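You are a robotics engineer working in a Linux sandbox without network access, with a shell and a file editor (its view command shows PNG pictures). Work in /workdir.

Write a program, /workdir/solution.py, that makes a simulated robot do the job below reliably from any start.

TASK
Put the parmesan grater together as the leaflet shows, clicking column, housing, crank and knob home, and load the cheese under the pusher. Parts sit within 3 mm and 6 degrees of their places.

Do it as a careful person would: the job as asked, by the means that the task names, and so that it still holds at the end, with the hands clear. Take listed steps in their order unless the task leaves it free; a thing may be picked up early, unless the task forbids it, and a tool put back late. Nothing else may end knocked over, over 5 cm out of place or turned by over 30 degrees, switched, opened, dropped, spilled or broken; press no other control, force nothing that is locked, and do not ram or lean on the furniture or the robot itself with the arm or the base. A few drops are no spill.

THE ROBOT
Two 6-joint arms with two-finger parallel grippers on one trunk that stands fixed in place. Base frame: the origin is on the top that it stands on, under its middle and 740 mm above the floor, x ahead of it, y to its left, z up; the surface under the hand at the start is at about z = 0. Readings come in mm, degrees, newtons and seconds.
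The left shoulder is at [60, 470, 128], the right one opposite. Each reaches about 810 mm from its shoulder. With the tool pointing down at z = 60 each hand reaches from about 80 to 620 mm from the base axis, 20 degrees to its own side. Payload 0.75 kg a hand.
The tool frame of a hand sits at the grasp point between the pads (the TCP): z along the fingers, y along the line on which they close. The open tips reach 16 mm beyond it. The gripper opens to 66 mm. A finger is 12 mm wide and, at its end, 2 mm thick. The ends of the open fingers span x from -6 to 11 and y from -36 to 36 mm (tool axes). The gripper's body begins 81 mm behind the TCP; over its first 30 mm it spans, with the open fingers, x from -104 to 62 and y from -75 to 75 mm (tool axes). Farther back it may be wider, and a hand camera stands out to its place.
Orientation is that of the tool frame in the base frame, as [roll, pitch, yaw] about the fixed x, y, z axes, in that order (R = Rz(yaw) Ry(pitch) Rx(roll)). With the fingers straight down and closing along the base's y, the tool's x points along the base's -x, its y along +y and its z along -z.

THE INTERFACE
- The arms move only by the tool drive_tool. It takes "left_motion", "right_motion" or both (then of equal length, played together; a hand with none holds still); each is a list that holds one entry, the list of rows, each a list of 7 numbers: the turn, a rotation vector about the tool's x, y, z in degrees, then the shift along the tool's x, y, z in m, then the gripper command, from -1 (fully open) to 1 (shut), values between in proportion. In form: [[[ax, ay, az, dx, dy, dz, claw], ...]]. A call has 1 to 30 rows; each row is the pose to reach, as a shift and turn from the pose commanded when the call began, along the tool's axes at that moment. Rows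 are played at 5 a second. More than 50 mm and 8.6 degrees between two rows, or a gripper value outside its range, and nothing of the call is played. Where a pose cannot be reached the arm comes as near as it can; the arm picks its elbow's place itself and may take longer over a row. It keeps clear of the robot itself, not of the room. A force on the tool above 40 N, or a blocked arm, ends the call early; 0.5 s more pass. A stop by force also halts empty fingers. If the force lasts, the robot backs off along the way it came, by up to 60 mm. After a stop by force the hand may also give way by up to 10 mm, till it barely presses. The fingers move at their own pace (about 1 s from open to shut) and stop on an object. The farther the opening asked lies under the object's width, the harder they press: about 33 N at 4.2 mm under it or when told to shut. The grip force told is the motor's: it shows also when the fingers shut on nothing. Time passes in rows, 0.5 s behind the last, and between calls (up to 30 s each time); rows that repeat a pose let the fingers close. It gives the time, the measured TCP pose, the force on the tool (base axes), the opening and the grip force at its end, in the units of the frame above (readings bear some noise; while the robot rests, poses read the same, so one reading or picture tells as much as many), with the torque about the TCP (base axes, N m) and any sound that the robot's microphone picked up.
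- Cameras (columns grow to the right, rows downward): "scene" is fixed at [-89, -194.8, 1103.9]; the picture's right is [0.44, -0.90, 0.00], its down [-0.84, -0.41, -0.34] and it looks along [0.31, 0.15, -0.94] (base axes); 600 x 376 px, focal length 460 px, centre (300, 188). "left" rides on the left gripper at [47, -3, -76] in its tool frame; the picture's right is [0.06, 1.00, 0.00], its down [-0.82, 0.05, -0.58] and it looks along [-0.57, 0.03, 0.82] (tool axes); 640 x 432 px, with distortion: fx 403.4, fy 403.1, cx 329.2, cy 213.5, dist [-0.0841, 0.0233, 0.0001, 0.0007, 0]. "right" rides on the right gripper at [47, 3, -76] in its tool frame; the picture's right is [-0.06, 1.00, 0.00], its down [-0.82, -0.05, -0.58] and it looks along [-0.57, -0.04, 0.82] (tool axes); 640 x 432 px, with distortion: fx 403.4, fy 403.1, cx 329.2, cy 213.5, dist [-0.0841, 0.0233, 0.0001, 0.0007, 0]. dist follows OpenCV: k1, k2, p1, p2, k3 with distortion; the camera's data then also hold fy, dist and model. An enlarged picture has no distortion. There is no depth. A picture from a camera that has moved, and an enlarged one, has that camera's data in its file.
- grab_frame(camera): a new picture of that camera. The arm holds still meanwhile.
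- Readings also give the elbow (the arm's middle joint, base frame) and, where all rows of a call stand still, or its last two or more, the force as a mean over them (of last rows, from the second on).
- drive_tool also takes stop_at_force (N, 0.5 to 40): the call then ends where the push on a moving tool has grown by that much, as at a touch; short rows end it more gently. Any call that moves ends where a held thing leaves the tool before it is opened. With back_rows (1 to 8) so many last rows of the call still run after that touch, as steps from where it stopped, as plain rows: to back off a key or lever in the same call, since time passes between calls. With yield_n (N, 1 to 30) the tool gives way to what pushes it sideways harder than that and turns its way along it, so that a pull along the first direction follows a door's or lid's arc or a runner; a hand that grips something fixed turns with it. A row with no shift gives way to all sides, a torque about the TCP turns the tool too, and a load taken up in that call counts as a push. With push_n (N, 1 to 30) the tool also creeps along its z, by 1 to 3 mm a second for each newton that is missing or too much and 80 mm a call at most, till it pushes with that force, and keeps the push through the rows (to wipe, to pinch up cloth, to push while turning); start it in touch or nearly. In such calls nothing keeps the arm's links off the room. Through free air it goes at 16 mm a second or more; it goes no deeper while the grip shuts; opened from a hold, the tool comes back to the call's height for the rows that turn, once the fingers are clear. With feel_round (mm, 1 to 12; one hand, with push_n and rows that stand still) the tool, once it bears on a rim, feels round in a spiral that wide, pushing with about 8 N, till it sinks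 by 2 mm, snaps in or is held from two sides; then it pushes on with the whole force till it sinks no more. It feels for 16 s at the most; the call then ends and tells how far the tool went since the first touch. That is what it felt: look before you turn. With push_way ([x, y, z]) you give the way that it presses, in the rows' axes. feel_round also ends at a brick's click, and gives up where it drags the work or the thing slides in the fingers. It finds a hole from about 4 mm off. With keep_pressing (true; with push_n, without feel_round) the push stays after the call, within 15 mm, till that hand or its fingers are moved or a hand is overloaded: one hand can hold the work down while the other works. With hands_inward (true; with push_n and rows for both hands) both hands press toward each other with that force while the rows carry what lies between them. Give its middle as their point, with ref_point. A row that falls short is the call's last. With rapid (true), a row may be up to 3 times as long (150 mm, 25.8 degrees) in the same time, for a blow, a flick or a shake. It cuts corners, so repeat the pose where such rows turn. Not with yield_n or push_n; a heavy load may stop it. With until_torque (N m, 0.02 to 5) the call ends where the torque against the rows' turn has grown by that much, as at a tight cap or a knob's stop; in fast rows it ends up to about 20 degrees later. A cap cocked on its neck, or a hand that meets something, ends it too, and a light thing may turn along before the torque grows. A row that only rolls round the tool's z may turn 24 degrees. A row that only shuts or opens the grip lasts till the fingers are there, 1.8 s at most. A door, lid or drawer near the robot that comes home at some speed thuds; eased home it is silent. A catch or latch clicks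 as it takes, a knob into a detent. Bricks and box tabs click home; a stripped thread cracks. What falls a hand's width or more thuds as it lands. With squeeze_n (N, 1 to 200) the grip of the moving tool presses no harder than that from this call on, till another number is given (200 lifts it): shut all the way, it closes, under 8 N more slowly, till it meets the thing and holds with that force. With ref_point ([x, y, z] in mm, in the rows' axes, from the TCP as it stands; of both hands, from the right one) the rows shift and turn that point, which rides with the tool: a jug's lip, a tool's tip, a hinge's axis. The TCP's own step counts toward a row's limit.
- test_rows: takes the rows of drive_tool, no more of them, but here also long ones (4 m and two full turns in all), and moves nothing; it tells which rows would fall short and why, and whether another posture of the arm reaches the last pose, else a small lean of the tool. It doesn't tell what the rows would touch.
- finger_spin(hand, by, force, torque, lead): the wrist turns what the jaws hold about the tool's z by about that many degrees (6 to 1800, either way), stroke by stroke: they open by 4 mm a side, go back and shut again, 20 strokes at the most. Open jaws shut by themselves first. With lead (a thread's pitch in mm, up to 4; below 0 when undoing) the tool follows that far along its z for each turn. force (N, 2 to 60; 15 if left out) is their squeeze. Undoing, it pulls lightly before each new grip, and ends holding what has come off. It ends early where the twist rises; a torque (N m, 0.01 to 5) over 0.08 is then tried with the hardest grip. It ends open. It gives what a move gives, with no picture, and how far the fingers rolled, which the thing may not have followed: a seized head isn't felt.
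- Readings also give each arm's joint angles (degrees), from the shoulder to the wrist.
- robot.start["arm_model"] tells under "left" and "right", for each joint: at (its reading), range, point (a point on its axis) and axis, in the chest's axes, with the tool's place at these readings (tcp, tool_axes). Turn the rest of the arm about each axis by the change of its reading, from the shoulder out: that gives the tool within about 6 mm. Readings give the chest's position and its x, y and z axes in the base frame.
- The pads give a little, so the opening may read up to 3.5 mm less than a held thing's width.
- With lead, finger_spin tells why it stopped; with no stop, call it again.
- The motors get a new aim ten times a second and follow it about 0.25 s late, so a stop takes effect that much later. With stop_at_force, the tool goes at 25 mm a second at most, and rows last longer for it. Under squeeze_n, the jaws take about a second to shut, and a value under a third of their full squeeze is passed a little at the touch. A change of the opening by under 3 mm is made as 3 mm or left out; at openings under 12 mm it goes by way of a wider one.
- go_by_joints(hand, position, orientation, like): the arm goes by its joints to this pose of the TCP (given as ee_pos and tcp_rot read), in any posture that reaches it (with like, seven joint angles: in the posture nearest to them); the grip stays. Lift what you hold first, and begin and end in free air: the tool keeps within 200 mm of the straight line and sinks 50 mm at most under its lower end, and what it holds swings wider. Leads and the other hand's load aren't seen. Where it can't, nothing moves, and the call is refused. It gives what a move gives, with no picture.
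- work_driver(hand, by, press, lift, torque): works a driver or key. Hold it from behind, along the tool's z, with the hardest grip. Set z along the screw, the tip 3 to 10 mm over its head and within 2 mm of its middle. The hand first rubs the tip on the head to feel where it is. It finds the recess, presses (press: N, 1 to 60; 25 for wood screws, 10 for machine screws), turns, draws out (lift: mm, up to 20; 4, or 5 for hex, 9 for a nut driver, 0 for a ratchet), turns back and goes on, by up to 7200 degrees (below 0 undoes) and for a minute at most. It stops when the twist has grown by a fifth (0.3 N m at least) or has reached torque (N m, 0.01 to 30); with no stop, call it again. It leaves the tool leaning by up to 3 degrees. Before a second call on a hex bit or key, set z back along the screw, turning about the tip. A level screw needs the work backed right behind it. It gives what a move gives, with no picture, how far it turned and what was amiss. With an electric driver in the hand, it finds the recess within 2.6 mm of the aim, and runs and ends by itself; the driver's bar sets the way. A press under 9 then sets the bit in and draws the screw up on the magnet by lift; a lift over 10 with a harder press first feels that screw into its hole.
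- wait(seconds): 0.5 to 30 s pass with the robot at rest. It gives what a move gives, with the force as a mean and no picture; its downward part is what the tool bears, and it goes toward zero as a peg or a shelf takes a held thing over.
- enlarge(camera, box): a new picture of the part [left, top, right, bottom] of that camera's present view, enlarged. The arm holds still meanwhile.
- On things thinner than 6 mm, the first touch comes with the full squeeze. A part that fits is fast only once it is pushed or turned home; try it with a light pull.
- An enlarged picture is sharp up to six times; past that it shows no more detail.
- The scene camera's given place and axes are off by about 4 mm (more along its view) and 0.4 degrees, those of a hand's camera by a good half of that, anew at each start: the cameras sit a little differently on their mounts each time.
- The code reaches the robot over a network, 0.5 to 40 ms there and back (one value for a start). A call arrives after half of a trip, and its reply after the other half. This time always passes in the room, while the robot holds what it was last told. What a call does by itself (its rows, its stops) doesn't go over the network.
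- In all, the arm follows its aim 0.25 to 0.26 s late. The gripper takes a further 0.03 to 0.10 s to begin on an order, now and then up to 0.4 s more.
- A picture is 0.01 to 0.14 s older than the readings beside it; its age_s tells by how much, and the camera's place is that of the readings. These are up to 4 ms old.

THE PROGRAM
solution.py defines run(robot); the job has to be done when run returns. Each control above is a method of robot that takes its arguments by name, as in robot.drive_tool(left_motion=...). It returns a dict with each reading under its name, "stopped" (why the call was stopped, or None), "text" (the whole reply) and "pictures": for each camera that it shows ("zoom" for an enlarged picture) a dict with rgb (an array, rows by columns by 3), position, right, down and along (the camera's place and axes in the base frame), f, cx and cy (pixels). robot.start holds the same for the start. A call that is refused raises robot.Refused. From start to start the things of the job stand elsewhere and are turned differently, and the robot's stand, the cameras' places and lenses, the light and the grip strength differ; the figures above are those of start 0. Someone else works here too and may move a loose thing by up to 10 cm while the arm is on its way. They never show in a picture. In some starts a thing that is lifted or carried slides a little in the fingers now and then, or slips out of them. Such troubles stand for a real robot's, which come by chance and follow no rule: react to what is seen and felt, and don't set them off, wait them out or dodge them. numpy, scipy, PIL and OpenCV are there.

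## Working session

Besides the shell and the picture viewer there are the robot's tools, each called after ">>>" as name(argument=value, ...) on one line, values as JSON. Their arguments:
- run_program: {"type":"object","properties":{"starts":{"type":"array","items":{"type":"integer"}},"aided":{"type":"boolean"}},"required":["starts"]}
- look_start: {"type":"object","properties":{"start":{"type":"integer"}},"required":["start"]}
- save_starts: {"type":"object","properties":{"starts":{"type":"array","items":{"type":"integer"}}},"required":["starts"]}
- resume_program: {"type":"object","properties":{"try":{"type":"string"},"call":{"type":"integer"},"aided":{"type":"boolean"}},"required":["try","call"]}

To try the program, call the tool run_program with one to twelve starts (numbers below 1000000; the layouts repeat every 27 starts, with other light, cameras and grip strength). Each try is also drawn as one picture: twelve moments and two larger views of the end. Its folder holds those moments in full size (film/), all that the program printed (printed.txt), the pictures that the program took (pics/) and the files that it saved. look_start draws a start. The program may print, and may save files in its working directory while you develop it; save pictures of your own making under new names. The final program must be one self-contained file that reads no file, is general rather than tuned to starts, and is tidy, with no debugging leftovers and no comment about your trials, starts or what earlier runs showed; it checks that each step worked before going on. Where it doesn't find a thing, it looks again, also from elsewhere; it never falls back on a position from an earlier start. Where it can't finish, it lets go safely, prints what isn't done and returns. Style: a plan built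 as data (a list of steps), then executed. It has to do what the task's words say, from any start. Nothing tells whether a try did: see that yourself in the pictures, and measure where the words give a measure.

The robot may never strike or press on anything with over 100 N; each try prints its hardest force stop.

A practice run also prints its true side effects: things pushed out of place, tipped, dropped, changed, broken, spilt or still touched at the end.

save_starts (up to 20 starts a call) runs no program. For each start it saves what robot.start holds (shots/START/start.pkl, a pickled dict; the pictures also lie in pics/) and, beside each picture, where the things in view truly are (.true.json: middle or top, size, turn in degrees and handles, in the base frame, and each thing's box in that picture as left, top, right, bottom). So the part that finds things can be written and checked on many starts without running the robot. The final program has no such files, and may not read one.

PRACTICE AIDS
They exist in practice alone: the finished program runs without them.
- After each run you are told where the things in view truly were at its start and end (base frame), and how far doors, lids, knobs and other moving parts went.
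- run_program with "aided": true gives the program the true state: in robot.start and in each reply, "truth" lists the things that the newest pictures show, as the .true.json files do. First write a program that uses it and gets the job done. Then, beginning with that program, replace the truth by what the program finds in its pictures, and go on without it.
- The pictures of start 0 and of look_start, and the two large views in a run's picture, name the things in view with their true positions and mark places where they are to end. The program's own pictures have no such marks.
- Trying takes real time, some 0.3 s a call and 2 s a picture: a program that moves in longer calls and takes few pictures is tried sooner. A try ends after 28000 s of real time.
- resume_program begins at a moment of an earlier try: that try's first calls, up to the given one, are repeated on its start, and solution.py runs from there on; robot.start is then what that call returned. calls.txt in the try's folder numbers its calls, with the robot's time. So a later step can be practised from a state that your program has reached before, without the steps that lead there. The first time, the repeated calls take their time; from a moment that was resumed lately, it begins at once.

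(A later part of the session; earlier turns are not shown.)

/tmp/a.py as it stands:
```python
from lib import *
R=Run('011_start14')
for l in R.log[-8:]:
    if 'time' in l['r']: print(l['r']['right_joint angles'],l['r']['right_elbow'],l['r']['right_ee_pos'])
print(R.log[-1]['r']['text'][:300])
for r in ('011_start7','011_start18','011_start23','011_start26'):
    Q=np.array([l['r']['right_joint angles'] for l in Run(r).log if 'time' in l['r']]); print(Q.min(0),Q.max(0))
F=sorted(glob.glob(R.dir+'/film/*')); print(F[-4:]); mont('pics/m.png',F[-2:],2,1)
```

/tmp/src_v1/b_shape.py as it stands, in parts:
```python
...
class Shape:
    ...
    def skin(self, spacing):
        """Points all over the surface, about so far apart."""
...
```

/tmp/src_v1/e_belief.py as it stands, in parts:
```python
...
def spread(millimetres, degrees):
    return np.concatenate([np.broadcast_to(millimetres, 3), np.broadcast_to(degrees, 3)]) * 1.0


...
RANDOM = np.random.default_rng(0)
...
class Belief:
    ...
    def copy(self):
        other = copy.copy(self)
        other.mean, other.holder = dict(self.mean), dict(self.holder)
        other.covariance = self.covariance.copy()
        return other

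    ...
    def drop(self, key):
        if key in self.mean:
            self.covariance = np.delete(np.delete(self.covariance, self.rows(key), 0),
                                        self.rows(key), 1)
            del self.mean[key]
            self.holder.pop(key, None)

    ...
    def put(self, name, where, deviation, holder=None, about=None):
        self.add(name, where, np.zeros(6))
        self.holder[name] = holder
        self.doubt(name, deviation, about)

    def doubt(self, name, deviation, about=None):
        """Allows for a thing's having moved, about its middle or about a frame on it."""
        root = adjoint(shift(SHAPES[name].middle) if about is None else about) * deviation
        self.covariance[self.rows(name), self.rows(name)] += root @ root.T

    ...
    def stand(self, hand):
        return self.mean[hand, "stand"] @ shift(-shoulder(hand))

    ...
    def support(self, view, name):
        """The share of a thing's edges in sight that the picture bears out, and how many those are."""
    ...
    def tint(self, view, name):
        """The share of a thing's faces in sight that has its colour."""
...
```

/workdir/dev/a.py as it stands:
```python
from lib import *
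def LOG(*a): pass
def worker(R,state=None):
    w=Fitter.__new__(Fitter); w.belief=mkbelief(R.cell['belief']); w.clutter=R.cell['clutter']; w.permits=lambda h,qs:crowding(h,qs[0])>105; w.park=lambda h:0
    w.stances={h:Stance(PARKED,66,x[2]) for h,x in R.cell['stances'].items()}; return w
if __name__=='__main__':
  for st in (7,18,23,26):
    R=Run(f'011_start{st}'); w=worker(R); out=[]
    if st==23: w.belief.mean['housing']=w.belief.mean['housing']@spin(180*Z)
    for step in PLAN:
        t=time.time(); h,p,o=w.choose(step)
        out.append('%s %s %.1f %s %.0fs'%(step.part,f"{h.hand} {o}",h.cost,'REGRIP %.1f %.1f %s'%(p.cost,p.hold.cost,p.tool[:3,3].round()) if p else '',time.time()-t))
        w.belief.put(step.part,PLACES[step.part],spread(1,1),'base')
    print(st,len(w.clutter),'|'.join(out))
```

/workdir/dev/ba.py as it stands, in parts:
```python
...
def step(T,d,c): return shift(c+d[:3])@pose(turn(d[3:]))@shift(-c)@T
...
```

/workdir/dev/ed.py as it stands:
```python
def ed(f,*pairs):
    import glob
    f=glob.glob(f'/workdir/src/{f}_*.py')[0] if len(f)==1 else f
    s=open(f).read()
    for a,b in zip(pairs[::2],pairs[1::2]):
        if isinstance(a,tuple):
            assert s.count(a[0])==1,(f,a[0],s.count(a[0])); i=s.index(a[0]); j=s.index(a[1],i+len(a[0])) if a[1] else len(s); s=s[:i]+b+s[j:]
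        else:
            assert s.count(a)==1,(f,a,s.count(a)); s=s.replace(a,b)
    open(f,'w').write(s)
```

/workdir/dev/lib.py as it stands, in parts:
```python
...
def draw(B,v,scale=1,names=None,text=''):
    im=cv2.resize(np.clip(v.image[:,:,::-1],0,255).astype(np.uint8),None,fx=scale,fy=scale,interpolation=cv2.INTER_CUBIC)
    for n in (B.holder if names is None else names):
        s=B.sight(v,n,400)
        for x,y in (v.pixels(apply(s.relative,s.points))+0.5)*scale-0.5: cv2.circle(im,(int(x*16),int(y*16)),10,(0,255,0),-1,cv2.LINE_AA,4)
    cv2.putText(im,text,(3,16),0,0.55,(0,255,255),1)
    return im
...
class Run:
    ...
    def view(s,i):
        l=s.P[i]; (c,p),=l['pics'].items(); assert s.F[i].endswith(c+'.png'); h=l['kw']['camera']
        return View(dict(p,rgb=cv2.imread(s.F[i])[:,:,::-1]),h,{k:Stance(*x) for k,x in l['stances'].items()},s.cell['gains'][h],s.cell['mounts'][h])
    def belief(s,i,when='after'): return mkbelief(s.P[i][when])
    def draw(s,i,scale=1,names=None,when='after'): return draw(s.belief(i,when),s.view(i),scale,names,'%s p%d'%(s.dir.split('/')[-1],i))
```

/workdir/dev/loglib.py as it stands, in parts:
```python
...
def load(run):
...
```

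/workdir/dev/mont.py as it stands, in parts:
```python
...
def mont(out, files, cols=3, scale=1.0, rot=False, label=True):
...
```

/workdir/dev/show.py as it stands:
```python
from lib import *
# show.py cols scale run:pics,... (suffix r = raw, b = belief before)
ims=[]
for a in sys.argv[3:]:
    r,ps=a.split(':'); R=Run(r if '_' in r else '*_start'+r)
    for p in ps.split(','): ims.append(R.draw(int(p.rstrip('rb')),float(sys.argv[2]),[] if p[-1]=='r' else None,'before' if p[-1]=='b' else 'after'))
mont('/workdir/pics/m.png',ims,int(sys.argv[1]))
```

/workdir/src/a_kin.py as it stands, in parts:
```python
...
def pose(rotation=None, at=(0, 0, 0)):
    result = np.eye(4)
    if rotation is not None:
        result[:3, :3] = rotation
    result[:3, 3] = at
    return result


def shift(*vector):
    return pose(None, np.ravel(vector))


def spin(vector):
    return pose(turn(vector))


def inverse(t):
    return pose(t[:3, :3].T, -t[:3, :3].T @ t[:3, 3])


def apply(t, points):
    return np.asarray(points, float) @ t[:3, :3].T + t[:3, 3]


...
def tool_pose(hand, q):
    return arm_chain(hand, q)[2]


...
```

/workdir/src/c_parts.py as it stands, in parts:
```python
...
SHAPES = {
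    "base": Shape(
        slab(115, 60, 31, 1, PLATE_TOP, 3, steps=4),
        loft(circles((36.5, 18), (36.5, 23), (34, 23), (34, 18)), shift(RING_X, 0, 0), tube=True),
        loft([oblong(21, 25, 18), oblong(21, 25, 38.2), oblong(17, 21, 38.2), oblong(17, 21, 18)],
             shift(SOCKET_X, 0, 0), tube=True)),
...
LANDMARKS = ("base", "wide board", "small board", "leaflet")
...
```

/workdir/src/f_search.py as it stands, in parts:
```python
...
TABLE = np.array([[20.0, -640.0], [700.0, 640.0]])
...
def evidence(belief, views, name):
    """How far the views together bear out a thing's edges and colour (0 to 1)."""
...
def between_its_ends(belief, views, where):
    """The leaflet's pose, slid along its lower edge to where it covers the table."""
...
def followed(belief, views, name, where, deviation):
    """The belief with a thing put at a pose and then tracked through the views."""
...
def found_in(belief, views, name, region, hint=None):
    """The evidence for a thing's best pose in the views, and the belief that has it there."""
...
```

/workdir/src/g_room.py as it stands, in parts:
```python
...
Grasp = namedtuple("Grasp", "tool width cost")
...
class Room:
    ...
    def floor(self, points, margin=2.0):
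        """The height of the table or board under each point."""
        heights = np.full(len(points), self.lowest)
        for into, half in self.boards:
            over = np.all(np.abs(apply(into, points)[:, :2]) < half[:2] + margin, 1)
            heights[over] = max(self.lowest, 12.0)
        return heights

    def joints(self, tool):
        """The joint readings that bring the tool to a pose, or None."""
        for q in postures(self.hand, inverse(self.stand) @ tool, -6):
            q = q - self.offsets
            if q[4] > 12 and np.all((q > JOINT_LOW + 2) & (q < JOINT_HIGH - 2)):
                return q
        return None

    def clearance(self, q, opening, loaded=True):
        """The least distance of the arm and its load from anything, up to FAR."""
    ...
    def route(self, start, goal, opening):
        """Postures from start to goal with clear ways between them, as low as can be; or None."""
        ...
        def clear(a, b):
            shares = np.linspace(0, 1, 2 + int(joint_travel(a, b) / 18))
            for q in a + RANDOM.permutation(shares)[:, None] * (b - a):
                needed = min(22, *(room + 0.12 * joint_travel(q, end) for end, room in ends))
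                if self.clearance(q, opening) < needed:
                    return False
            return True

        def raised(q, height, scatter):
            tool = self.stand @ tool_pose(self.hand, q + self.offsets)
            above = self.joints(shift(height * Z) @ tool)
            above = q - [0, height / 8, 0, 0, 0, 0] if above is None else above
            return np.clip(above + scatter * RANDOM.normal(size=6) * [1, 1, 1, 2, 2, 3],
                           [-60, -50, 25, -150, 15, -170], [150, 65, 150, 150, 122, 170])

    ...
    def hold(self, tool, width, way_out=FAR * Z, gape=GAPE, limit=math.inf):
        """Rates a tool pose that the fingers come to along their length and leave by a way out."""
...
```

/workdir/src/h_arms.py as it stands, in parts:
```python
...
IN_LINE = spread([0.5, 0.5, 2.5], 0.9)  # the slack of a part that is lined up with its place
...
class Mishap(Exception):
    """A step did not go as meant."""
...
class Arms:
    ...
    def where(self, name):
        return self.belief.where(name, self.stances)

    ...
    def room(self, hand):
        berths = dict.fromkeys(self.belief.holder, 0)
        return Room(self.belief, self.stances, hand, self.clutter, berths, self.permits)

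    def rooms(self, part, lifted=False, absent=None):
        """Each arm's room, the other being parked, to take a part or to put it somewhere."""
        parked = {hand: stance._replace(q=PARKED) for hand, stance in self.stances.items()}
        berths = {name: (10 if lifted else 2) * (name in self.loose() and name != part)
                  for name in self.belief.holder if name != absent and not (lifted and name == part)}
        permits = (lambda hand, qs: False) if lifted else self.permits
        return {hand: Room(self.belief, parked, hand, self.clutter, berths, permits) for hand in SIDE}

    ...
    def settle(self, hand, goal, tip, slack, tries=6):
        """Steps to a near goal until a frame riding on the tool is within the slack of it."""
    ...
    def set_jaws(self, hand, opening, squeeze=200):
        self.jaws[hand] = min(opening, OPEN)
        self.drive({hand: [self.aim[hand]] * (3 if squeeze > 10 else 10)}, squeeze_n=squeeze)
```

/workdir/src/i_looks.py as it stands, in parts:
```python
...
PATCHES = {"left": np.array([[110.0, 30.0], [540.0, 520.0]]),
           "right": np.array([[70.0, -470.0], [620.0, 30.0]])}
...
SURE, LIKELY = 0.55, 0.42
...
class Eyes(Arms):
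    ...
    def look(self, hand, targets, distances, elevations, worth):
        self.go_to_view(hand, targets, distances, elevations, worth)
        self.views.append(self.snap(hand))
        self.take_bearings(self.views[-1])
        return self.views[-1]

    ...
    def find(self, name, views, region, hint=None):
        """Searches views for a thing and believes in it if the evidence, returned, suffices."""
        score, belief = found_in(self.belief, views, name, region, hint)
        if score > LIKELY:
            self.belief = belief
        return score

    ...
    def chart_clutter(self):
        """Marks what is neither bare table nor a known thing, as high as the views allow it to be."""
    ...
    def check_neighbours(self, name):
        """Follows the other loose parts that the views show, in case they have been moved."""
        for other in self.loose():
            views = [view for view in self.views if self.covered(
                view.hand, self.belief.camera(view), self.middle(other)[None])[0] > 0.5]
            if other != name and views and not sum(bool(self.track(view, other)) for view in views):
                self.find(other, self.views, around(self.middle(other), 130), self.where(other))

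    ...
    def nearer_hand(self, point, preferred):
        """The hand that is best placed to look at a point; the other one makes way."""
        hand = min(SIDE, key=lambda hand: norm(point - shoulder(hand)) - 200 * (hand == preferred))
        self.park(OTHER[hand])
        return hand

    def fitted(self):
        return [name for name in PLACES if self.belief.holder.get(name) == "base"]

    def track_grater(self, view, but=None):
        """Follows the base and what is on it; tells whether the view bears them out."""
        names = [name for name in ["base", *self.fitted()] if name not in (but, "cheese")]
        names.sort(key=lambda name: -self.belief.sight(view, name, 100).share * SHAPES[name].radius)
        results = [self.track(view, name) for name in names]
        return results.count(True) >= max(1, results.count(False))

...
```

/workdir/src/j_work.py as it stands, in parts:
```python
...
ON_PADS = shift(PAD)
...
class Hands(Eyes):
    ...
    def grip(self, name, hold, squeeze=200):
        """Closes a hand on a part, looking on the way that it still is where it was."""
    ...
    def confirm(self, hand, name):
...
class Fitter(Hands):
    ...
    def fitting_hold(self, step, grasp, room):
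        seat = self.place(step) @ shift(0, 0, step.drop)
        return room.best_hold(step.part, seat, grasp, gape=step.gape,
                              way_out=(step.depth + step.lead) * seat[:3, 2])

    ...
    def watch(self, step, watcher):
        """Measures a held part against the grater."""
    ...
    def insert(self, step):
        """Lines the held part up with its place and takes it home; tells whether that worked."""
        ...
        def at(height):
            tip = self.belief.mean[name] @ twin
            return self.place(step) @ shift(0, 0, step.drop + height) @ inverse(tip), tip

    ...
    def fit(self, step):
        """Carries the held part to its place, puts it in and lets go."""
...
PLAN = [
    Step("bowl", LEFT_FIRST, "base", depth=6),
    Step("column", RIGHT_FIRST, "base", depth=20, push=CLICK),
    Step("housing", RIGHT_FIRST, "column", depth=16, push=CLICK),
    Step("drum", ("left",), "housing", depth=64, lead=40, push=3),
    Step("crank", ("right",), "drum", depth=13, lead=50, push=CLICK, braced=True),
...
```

View /workdir/pics/m.png

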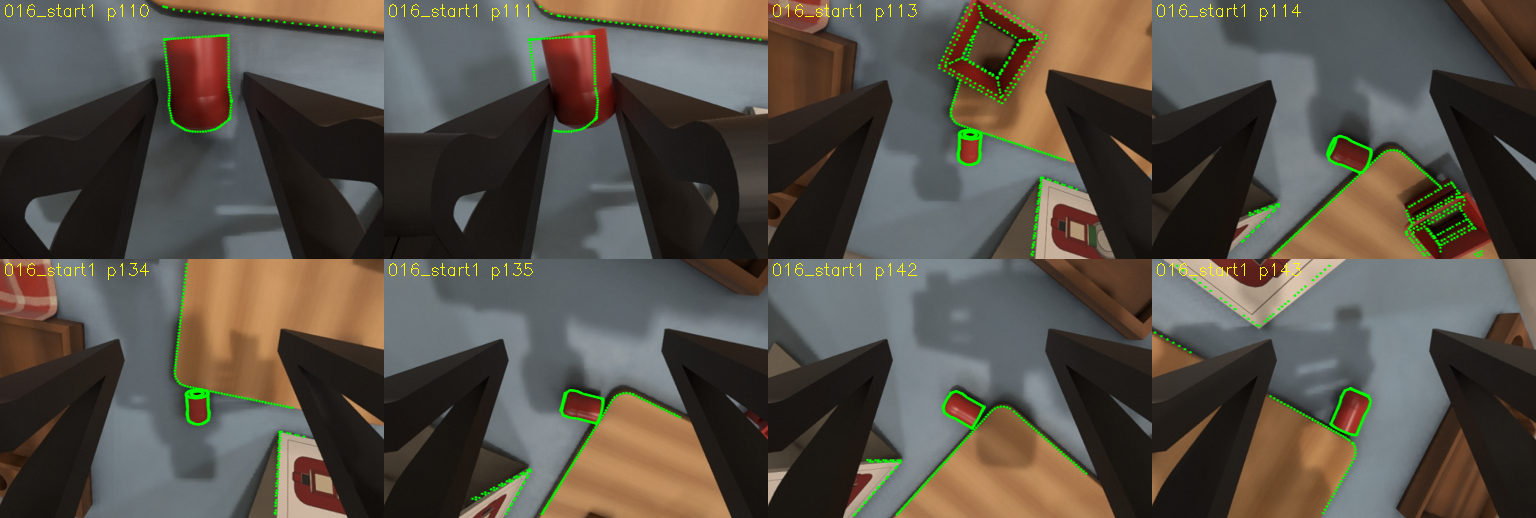

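```bash
cd /workdir; grep -B3 -A2 -E "MISHAP" runs/016_start3/trace.txt | cut -c1-170; grep -B4 -A3 "MISHAP the pusher" runs/016_start18/trace.txt | cut -c1-150;  grep -B2 -A3 "MISHAP" runs/016_start14/trace.txt | cut -c1-150; grep -E "find (housing|leaflet|drum)|hold|vote|regrip|board" runs/016_start23/trace.txt | head -16| cut -c1-200; grep -h " board " runs/016*/trace.txt | grep -v find; rm -f pics/m.png; python dev/show.py 3 0.8 016_start23:46,47,48,57,58,59
```

```text
115 p35 164s regrip column right 8.13 [219.  27.  15.] up [-1. -0. -0.]
118 p36 179s track p36 right column False [0.01 0.76 0.03] [-17.22 -57.57  -0.27]
118 p36 179s track p36 right column False [0.01 0.76 0.03] [-17.22 -57.57  -0.27]
118 p36 179s MISHAP the column is no longer where it was confirm assemble>fetch>regrip>take>grip>confirm
122 p37 190s track p37 left base True [0.83 0.6  0.98] [-1.18  1.02  0.6 ]
127 p39 198s find column 0.73 [38, 39] [ 117. -247.   15.] up [-1.   -0.    0.02] [-0.45 -1.52 -0.92]
--
135 p42 213s grip column right opening 37.0 38 [116.   4. 147. -51.  59. -32.]
137 p43 215s track p43 right column True HELD [0.94 0.89 0.84] slip [-0.04  0.47  0.16] [ 0.12 -0.09  0.21] [-0.24 -2.41 -0.51]
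137 p43 215s fit column 2.83 pad [ 0.97 -0.24 54.91] z [ 0.71  0.   -0.71] y [-0.  1. -0.]
137 p43 215s MISHAP there is no clear way for the right arm travel assemble>fit>travel
140 p43 219s feed right 21.24 F 0.0 [ 0.05  0.48  0.13 -0.13] []
141 p43 220s feed right 16.51 F 0.0 [-0.06  0.29  0.33  0.08] []
--
540 p135 775s track p135 left cheese True [0.91 1.   0.76] [-2.47  2.81 -3.69]
541 p135 779s grip cheese left opening 30.3 31 [ -5. -15. 149.   5.  60.   9.]
542 p135 779s TEXT stopped in row 6 (left hand): the held thing left the tool; the commanded pose is now the measured one
542 p135 782s MISHAP stopped in row 6 (left hand): the held thing left the tool; the commanded pose is now the measured one commanded assemble>fetch>lift>slide>follow>dri
550 p136 795s track p136 left base True [0.7  0.53 0.93] [-0.29  1.25  0.46]
553 p137 803s track p137 left base True [0.93 0.15 0.79] [-0.52  1.52  0.45]
625 p165 971s find pusher 0.74 [164, 165] [ 323. -246.   44.] up [-0.02 -0.01  1.  ] [-1.34 -1.41 -1.59]
625 p165 971s hold pusher right 1.18 [ 0.22  0.1  -0.97] None
628 p166 984s track p166 right pusher False [0.03 1.   0.07] [ 54.66 -23.41  -1.58]
628 p166 984s track p166 right pusher False [0.03 1.   0.07] [ 54.66 -23.41  -1.58]
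628 p166 984s MISHAP the pusher is no longer where it was confirm assemble>fetch>take>grip>confirm
633 p167 997s track p167 left base True [0.66 0.47 0.97] [13.34 -0.17  0.46]
636 p168 1001s track p168 right base True [0.53 0.35 0.99] [13.65 -0.64  0.49]
638 p169 1006s find pusher 0.63 [168, 169] [ 268. -223.   44.] up [-0.    0.01  1.  ] [-1.06 -0.51 -1.43]
252 p73 371s track p73 right crank False [0.04 1.   0.05] [ 19.73 -86.67   4.9 ]
252 p73 371s track p73 right crank False [0.04 1.   0.05] [ 19.73 -86.67   4.9 ]
252 p73 371s MISHAP the crank is no longer where it was confirm assemble>fetch>take>grip>confirm
257 p74 385s track p74 left base True [0.61 0.47 0.92] [6.84 2.76 0.46]
262 p76 395s find crank 0.66 [75, 76] [ 130. -113.   14.] up [-0.  0.  1.] [-0.28 -1.52 -0.65]
262 p76 395s hold crank right 4.15 [ 0.23  0.11 -0.97] None
50 p21 80s find small board 0.83 [0, 1, 2, 3, 4, 5, 6, 7, 8, 9, 10, 11, 12, 13, 14, 15, 16, 17, 18, 19, 20, 21] [320. 329.   6.] up [0. 0. 1.] [ 1.89  0.32 -7.45]
50 p21 80s find drum 0.57 [0, 1, 2, 3, 4, 5, 6, 7, 8, 9] [228. 325.  47.] up [-0.29  0.96  0.01] [1.98 0.7  0.63]
50 p21 80s find wide board 0.74 [0, 1, 2, 3, 4, 5, 6, 7, 8, 9, 10, 11, 12, 13, 14, 15, 16, 17, 18, 19, 20, 21] [ 317. -191.   12.] up [-0. -0.  1.] [-2.17 -1.09 -0.5 ]
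50 p21 80s find leaflet 0.35 [0, 1, 2, 3, 4, 5, 6, 7, 8, 9, 10, 11, 12, 13, 14, 15, 16, 17, 18, 19, 20, 21]
50 p21 80s find housing 0.71 [10, 11, 12, 13, 14, 15, 16, 17, 18, 19, 20, 21] [ 508. -104.   55.] up [0.   0.72 0.69] [-0.54 -4.28 -0.63]
50 p21 80s board -1.0 0.83 0.83
54 p23 115s hold bowl left 1.88 [-0.14 -0.13 -0.98] None
92 p35 167s hold column right 1.1 [-0.23  0.13 -0.96] None
138 p47 225s find housing 0.68 [46, 47] [ 508. -104.   55.] up [0.01 0.72 0.69] [-1.07 -3.98 -0.35]
138 p47 225s vote 0.86 2
138 p47 225s hold housing None inf  pusher
142 p49 234s regrip pusher right 1.26 [ 310. -150.   12.] up [-0.  0.  1.]
169 p55 269s find housing 0.72 [54, 55] [ 508. -103.   54.] up [0.01 0.72 0.69] [ 0.07 -3.16 -1.52]
169 p55 269s vote 0.73 2
169 p55 269s hold housing None inf  None
169 p55 269s MISHAP there is no way to take hold of the housing fetch assemble>fetch
50 p21 82s board -1.0 0.79 0.78
50 p21 81s board 1.0 0.79 0.78
50 p21 81s board 1.0 0.74 0.74
51 p21 82s board -1.0 0.76 0.74
50 p21 80s board -1.0 0.83 0.83
49 p21 74s board -1.0 0.85 0.79
50 p21 85s board 1.0 0.77 0.77
51 p21 82s board 1.0 0.76 0.71
```

View /workdir/pics/m.png

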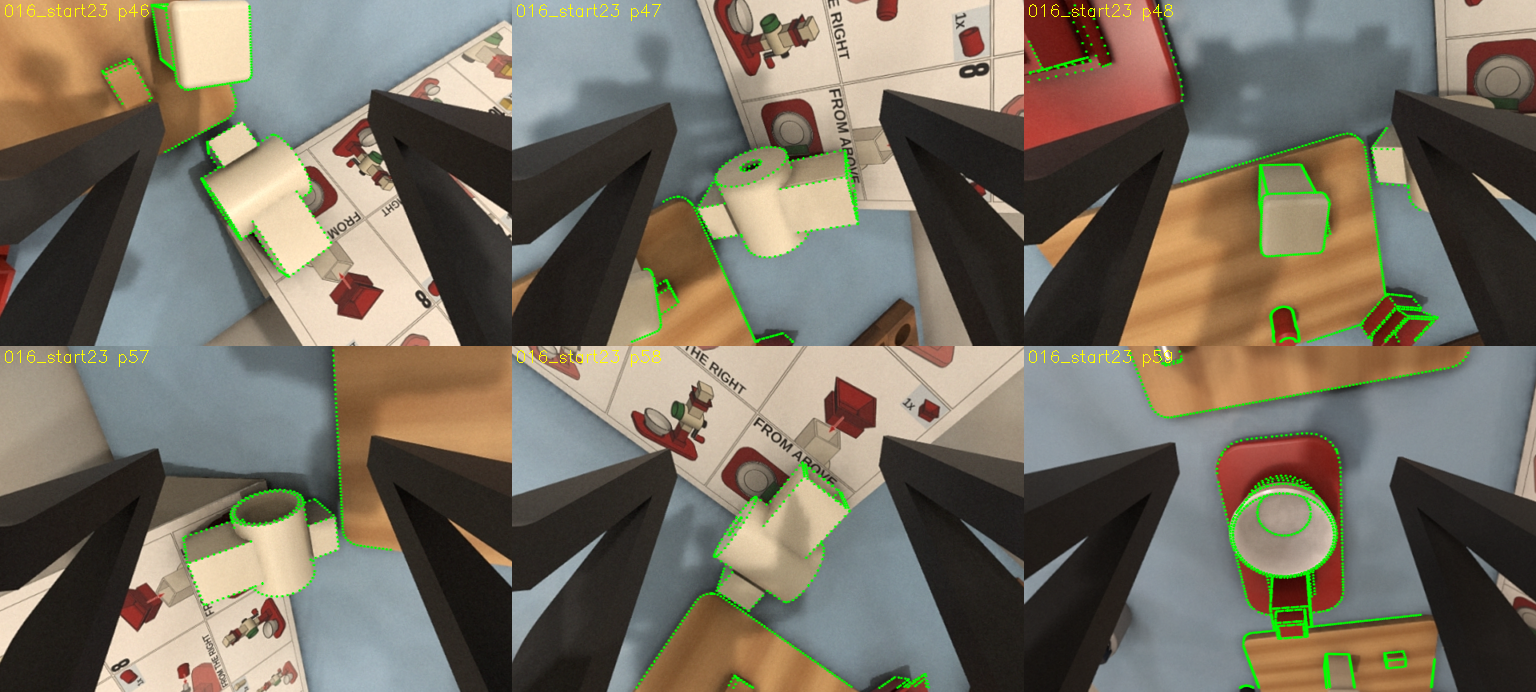

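```bash
cd /workdir/dev; grep -H "find leaflet" ../runs/01[56]*/trace.txt | sed 's/\[0, 1.*21\]//' | cut -c1-150; cat > b.py <<'E'
from a import *
R=Run('016_start3'); w=worker(R); w.belief=R.belief(43); w.stances=R.view(43).stances; step=PLAN[1]; hand='right'
g=Grasp(inverse(w.belief.mean['column']),37,0); hold=w.fitting_hold(step,g,w.rooms('column',True)[hand]); room=w.room(hand)
goal=room.joints(shift(45*Z)@hold.tool); st=w.stances[hand].q; print(st,goal,room.clearance(st,37),room.clearance(goal,37))
for h in (20,40,80,150,250):
    for q in (st,goal):
        a=room.joints(shift(h*Z)@room.stand@tool_pose(hand,q+room.offsets)); print(h,a,a is not None and room.clearance(a,37),end=' | ')
    print()
R=Run('016_start23'); V=[R.view(i) for i in range(22)]; B=R.belief(21)
for n in ('housing','hopper','column','pusher','crank','knob'): B.drop(n)
e,B2=found_in(B,V,'leaflet',TABLE); print('leaflet',e,B2.where('leaflet')[:2,3])
ims=[]
for i,v in enumerate(V):
    s=B2.support(v,'leaflet')
    if s[1]: print(i,np.array(s),B2.tint(v,'leaflet')); ims.append(draw(B2,v,.6,['leaflet'],str(i)))
mont('/workdir/pics/m.png',ims[:8],4)
E
rm -f ../pics/m.png; timeout 500 python b.py
```

```text
../runs/015_start12/trace.txt:50 p21 73s find leaflet 0.56  [613. -24. 133.] up [-0. -0.  1.] [-1.95 -1.46 -0.91]
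../runs/015_start2/trace.txt:50 p21 79s find leaflet 0.67  [601. -52. 133.] up [ 0. -0.  1.] [-1.68 -2.54 -1.  ]
../runs/015_start8/trace.txt:49 p21 73s find leaflet 0.56  [606. -10. 133.] up [ 0. -0.  1.] [ 0.52  3.12 -1.04]
../runs/016_start1/trace.txt:50 p21 82s find leaflet 0.65  [594. -70. 133.] up [ 0. -0.  1.] [-0.78 -0.8  -0.98]
../runs/016_start13/trace.txt:50 p21 81s find leaflet 0.72  [612. -22. 133.] up [-0. -0.  1.] [-0.79 -3.53 -0.83]
../runs/016_start14/trace.txt:50 p21 81s find leaflet 0.52  [607. 115. 133.] up [-0. -0.  1.] [ 6.16  1.63 -1.02]
../runs/016_start18/trace.txt:51 p21 82s find leaflet 0.62  [606. -23. 133.] up [0. 0. 1.] [-4.82  3.96 -0.96]
../runs/016_start23/trace.txt:50 p21 80s find leaflet 0.35 
../runs/016_start3/trace.txt:49 p21 74s find leaflet 0.66  [606.  41. 132.] up [0. 0. 1.] [-2.13  5.17 -1.14]
../runs/016_start5/trace.txt:50 p21 85s find leaflet 0.54  [608. -50. 132.] up [0. 0. 1.] [-0.93  0.56 -1.14]
../runs/016_start7/trace.txt:51 p21 82s find leaflet 0.62  [606. -17. 133.] up [-0.  0.  1.] [-1.63  2.05 -1.07]
[116.04  -4.48 145.36 -47.16  65.35 -41.13] [ 54.54  21.75  91.9   43.4   33.84 -63.39] 39.611674450286564 24.06193235376024
20 [116.05  -8.37 143.98 -45.53  69.01 -45.26] 40.0 | 20 [ 54.53  20.3   90.06  40.24  36.29 -59.55] 30.304047051291697 | 
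40 [116.06 -11.85 142.3  -44.24  72.68 -49.1 ] 39.64320873920724 | 40 [ 54.52  19.05  87.97  37.47  38.89 -56.08] 40.0 | 
80 [116.08 -17.53 138.11 -42.54  79.89 -56.05] 13.821708506169898 | 80 [ 54.5   17.18  82.93  32.94  44.54 -50.05] 40.0 | 
150 [116.11 -23.64 128.54 -41.68  91.61 -66.52] -13.014025195439444 | 150 [ 54.48  16.18  70.98  27.41  55.76 -41.53] 40.0 | 
250 [116.16 -25.51 110.69 -43.71 106.24 -79.93] -20.97140481030965 | 250 [ 54.44  22.64  41.2   22.93  76.92 -30.7 ] 40.0 | 
leaflet 0.3551275457688958 [616.03  71.76]
0 [0.   0.06] 0.7999999999999999
1 [0.01 0.11] 0.6727272727272727
4 [0.43 0.14] 0.64
5 [0.35 0.08] 0.85
7 [0.48 0.07] 0.6
8 [0.94 0.06] 0.78
9 [1.   0.33] 0.7815517241379311
10 [0.23 0.08] 0.85
12 [0.46 0.05] 0.85
13 [0.08 0.14] 0.7461538461538461
14 [0.37 0.16] 0.8800000000000001
16 [0.22 0.16] 0.9142857142857144
18 [0.24 0.17] 0.9142857142857144
21 [0.21 0.1 ] 0.655
```

View /workdir/pics/m.png

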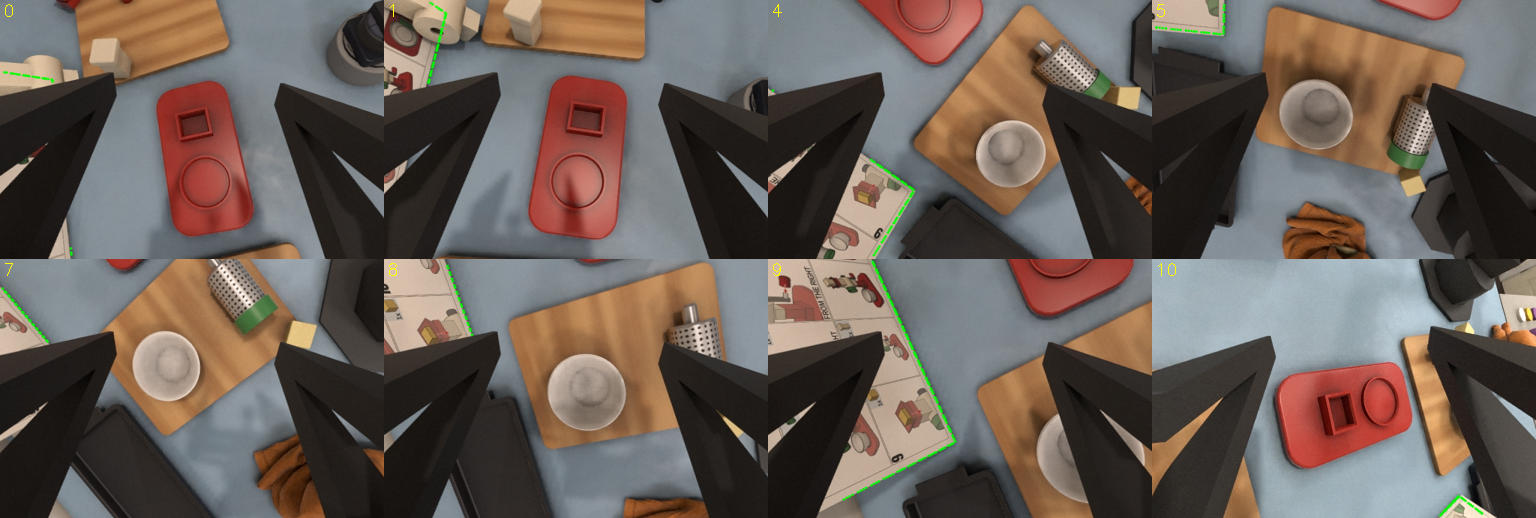

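```bash
cd /workdir; for s in 3 5 7 14 18; do echo $s $(grep -E "sits|plumb|vote cheese|inserted (pusher|cheese)" runs/016_start$s/trace.txt | cut -d' ' -f4- | sed 's/sits //' | tr '\n' '|'); done; grep -E "track.*pusher" runs/016_start5/trace.txt | tail -3;  rm -f pics/m.png; python dev/show.py 3 0.8 016_start5:141,142 016_start3:160 016_start7:148 016_start14:149 016_start18:179; python - <<'E'
import pickle
L=pickle.load(open('/workdir/runs/016_start5/log.pkl','rb'))
T=[l['r']['truth'] for l in L if l['r'].get('truth')][-1]
print([t for t in T if 'pusher' in t['name'] or 'parm' in t['name']])
E
```

```text
3 bowl 0.95 -0.01 0.49|column 0.02 0.87 0.26|housing 0.41 0.48 0.16|drum 1.19 -0.47 0.97|crank 1.12 0.58 1.46|plumb 1.38|knob 0.23 1.35 0.24|hopper 0.49 -0.33 0.23|vote cheese -1.0|inserted cheese [ 1.05 47.48 0.33] 0.88 False|vote cheese 1.0|inserted pusher [1.64 1.65 0.56] -2.85 False|pusher 0.24 0.1 3.09|
5 bowl 1.18 0.71 0.26|column 0.27 1.08 0.11|housing 1.05 -0.01 0.12|drum 1.54 -0.59 1.32|crank 1.23 -0.21 1.18|plumb 0.29|knob 0.86 4.37 0.2|knob 0.7 1.86 0.67|hopper 0.46 -0.0 0.5|inserted cheese [ 1.34 45.98 0.34] -2.85 False|vote cheese 1.0|inserted pusher [0.7 1.99 0.22] 0.63 False|pusher 2.04 -0.14 3.22|
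7 bowl 2.53 1.03 0.21|column 0.23 0.96 0.15|housing 0.22 0.25 0.08|drum 1.06 -0.48 0.98|crank 1.09 -0.08 1.21|plumb -0.37|knob 0.54 -0.17 0.24|hopper 0.48 0.22 0.36|inserted cheese [ 2.11 43.16 0.4 ] -1.94 False|vote cheese 0.98|inserted pusher [1.26 0.53 0.3 ] 0.22 False|pusher 0.41 -0.43 3.22|
14 bowl 1.71 0.66 0.2|column 0.16 0.95 0.17|housing 1.07 0.68 0.29|drum 1.43 -0.15 0.78|crank 1.51 0.28 0.67|plumb -0.01|knob 2.22 4.21 1.99|knob 0.71 3.56 0.44|knob 0.92 1.15 0.69|hopper 0.59 -0.94 0.19|inserted cheese [ 0.49 45.31 0.06] -1.26 False|vote cheese 0.46|vote cheese 1.34|inserted pusher [ 0.53 -0.51 1.02] -5.54 False|pusher 0.84 -0.84 1.28|
18 bowl 0.62 0.57 0.23|column 0.09 0.9 0.12|housing 0.27 0.14 0.06|drum 1.05 -0.27 1.12|crank 1.47 1.73 0.55|plumb 2.03|knob 2.03 1.32 0.2|hopper 0.36 -0.14 0.34|inserted cheese [ 0.44 46.37 0.41] -0.95 False|vote cheese 0.99|inserted pusher [2.1 0.9 0.64] -3.08 False|pusher 0.9 -0.04 1.36|
510 p140 794s track p140 left pusher True [0.79 0.78 0.99] [ 0.53 -1.96 -0.14]
529 p141 814s track p141 right pusher True [0.78 1.   0.99] [-0.23 -0.74 -0.13]
530 p142 814s track p142 left pusher True [0.81 0.69 0.96] [-0.07 -0.3  -0.38]
[{'name': 'parmesan chunk', 'centre': [307.0, -65.0, 171.0], 'size': [31.0, 31.0, 31.0], 'yaw': 15.0, 'tilt': 90, 'foot_top_z': [155.0, 188.0]}, {'name': 'cheese pusher', 'centre': [309.0, -65.0, 220.0], 'size': [42.0, 42.0, 66.0], 'yaw': 105.0, 'tilt': 4, 'foot_top_z': [185.0, 254.0]}]
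```

View /workdir/pics/m.png

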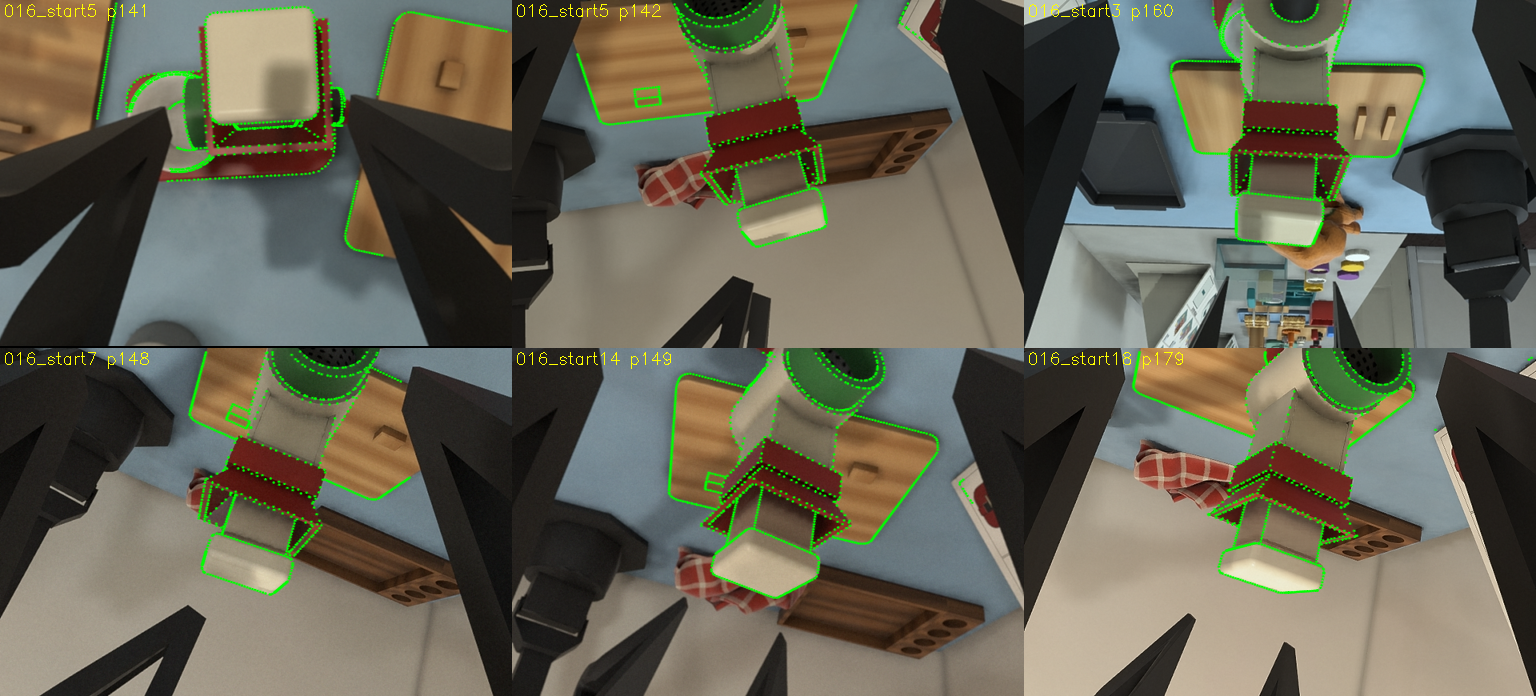

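```bash
cd /workdir/dev; cat > /tmp/e.py <<'E'
import sys; sys.path.insert(0,'/workdir/dev')
from ed import ed
ed('f','''                where = between_its_ends(trial, views, trial.where(name))
                trial = followed(belief, views, name, where, spread([3, 5, 0.1], [0.03, 0.03, 1]))
''','''                where, trial = between_its_ends(trial, views, trial.where(name)), belief.copy()
                trial.put(name, where, spread([5, 5, 0.5], [0.5, 0.03, 2]))
                trial.fit([(view, name) for view in views], widths=(6, 4, 2, 1))
''')
ed('g','''        def clear(a, b):
''','''        def clear(a, b, berth):
''','needed = min(22, *','needed = min(berth, *',
('        if clear(start, goal):','        return None\n\n    def strain'),'''        if clear(start, goal, 22):
            return [goal]
        for attempt in range(400):
            height, scatter = min(40 + 6 * attempt, 330), np.clip((attempt - 30) / 8, 0, 14)
            path = [raised(q, height * RANDOM.uniform(0.1, 1), scatter * RANDOM.uniform())
                    for q in (start, goal)]
            path = [q + (other - q) * RANDOM.uniform(0, scatter / 20, 6)
                    for q, other in zip(path, path[::-1])]
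            if all(clear(*leg, 22 if attempt < 250 else 12)
                   for leg in (path, (start, path[0]), (path[1], goal))):
                return path + [goal]
''')
ed('i','["wide board", "leaflet", "housing",','["wide board", "housing",',
('                self.find(name, [view for view in self.views if view.hand == hand or','    def look_round'),'''                self.find(name, [view for view in self.views if view.hand == hand or name in LANDMARKS],
                          np.clip(PATCHES[hand] + [[-40], [40]], *TABLE))
        self.find_peg()
        self.find_leaflet()
        self.chart_clutter()
        self.views = []

    def find_peg(self):
        """Settles at which end of the wide board its peg stands."""
        name, turned = "wide board", self.belief.copy()
        if name in turned.holder:
            turned.mean[name] = self.where(name) @ spin(180 * Z)
            LOG("peg", self.where(name)[1, 0], evidence(self.belief, self.views, name) * 100, evidence(turned, self.views, name) * 100)  # DEV
            if evidence(turned, self.views, name) > evidence(self.belief, self.views, name):
                self.belief = followed(self.belief, self.views, name, turned.where(name),
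                                       spread([1, 1, 0.1], [0.03, 0.03, 0.3]))

    def find_leaflet(self):
        """Finds the leaflet, with a look at each of its lower corners if the views are too few."""
        score, belief = found_in(self.belief, self.views, "leaflet", TABLE)
        LOG("leaflet", score)  # DEV
        if score > SURE:
            self.belief = belief
        elif score:
            for corner in apply(belief.where("leaflet"), [(-170, -75, 30), (170, -75, 30)]):
                self.look(self.nearer_hand(corner, None), [corner], (300, 380), (40, 70),
                          lambda camera, q: 0)
            self.find("leaflet", self.views, TABLE)

''',
'''            self.check_neighbours(name)
        else:''','''            self.check_neighbours(name)
            self.set_on_floor(name, self.room(hand))
        else:''',
'''    def tell_ends_apart(''','''    def set_on_floor(self, name, room):
        """Takes out an error in a part's height that has it sink into what it rests on."""
        where = self.where(name)
        points = apply(where, SHAPES[name].skin(2.5))
        sunk = (room.floor(points, -3) - points[:, 2]).max()
        if 0 < sunk < 8:
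            self.belief.mean[name] = shift(sunk * Z) @ where
            self.belief.doubt(name, spread(sunk * Z, 0), pose(where[:3, :3].T))

    def tell_ends_apart(''',
'''tells whether the view bears them out."""''','''below 0 if the view mostly speaks against them."""''',
'return results.count(True) >= max(1, results.count(False))','return results.count(True) - results.count(False)')
ed('j',('        for back, slack in ((22,','        self.set_jaws(hand, 0.0, squeeze)'),'''        for back, slack in ((22, [2, 1.2, 4]), (0, [1.2, 0.8, 1.5]), (0, [2, 1.8, 2.2])):
            self.confirm(hand, name)
            self.settle(hand, self.where(name) @ grasp @ shift(0, 0, -back), ON_PADS, spread(slack, 2))
''',
'if abs(self.stances[hand].opening - hold.width) > min(5, 0.6 * hold.width):','if not max(1.5, hold.width - 5) < self.stances[hand].opening < hold.width + 5:',
('''        self.grip(name, hold, squeeze)
''','    def lift'),'''        pinch = inverse(self.where(name)) @ hold.tool @ ON_PADS
        self.grip(name, hold, squeeze)
        self.taken_at[hold.hand] = self.where(hold.hand)
        held = inverse(self.where(hold.hand)) @ self.where(name)
        self.belief.put(name, shift(-(held @ pinch)[1, 3] * Y) @ held, np.zeros(6), hold.hand)

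''',
'spread([7, 1, 7], [8, 35, 8])','spread([7, 2.5, 7], [8, 35, 8])',
'            seen |= self.track_grater(view)','            seen += self.track_grater(view)','        if not seen:\n            raise Mishap(f"the {step.mate}','        if seen < 0:\n            raise Mishap(f"the {step.mate}',
'        if out > 1.2:','        if out > 1.2 and "crank" not in self.fitted():',
'''            self.settle(hand, *at(step.depth + 3.5), IN_LINE)''','''            self.watch(step, None)
            self.settle(hand, *at(step.depth + 3.5), IN_LINE)''')
E
python /tmp/e.py; cat > b.py <<'E'
from a import *
R=Run('016_start3'); w=worker(R); w.belief=R.belief(43); w.stances=R.view(43).stances; step=PLAN[1]; hand='right'
g=Grasp(inverse(w.belief.mean['column']),37,0); hold=w.fitting_hold(step,g,w.rooms('column',True)[hand]); room=w.room(hand)
goal=room.joints(shift(45*Z)@hold.tool); st=w.stances[hand].q
for k in range(3): t=time.time(); print(room.route(st,goal,37),time.time()-t)
for s in (23,14,3,5,7):
    R=Run(f'016_start{s}'); V=[R.view(i) for i in range(22)]; B=R.belief(21); t=time.time()
    e,B2=found_in(B,V,'leaflet',TABLE); print(s,'leaflet',e,B2.where('leaflet')[:2,3]-B2.where('base')[:2,3]-np.subtract(R.truth['leaflet']['centre'],R.truth['base']['centre'])[:2],time.time()-t)
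    T=B.copy(); n='wide board'; T.mean[n]=B.where(n)@spin(180*Z); print('  ',B.where(n)[1,0],evidence(B,V,n),evidence(T,V,n))
E
timeout 280 python b.py; timeout 280 python dims.py drum,pusher 0 '016_start[357]' '015_start2'
```

```text
[array([ 77.51,  -5.92, 103.84, -33.07,  98.62, -68.15]), array([ 56.74,  -8.13,  97.76,  15.73,  81.63, -60.62]), array([ 54.54,  21.75,  91.9 ,  43.4 ,  33.84, -63.39])] 0.4701576232910156
[array([ 87.03,  -6.03, 103.78, -28.08, 103.8 , -63.48]), array([ 56.53,   9.54,  82.03,  23.76,  48.83, -32.74]), array([ 54.54,  21.75,  91.9 ,  43.4 ,  33.84, -63.39])] 0.28157925605773926
[array([ 70.98, -13.11,  99.08, -29.36,  78.14, -41.9 ]), array([ 58.19,  -3.77,  90.64,  16.83,  77.5 , -45.11]), array([ 54.54,  21.75,  91.9 ,  43.4 ,  33.84, -63.39])] 0.42357349395751953
23 leaflet 0.6530737934390626 [ 1.32 -2.97] 11.276100635528564
   0.9999372359864044 0.8033726195057045 0.814059716245423
14 leaflet 0.787868678345424 [1.54 1.43] 10.95737910270691
   0.9984000968630522 0.7400402224684627 0.7331352420550086
3 leaflet 0.7295174172611852 [ 1.59 -2.21] 10.498860120773315
   -0.9999999816615062 0.8491874654771939 0.7932764731937046
5 leaflet 0.7331439522635453 [ 0.6  -4.68] 10.202641248703003
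   -0.999960462896967 0.7435752758317786 0.756617757611306
7 leaflet 0.7661453820639257 [2.15 2.63] 6.1562721729278564
   0.9999582036944004 0.7601179320152364 0.6957065691856328
drum 45 ok 0.90 r0 5.78(5.6)±0.17 rs 7.91(7.1)±0.07 z0 2.88(1.5)±0.18 z1 19.83(20)±0.10 r1 22.24(22.4)±0.08 r 23.91(24)±0.04 z2 22.23(22)±0.11 z3 82.80(82)±0.05 rc 26.83(26)±0.04 ri 21.31(21)±0.03
pusher 45 ok 0.57 h 16.62(16.4)±0.02 c 21.24(21)±0.03 cr 4.31(4)±0.08 z1 51.70(53.5)±0.07 e 4.67(3)±0.09
```

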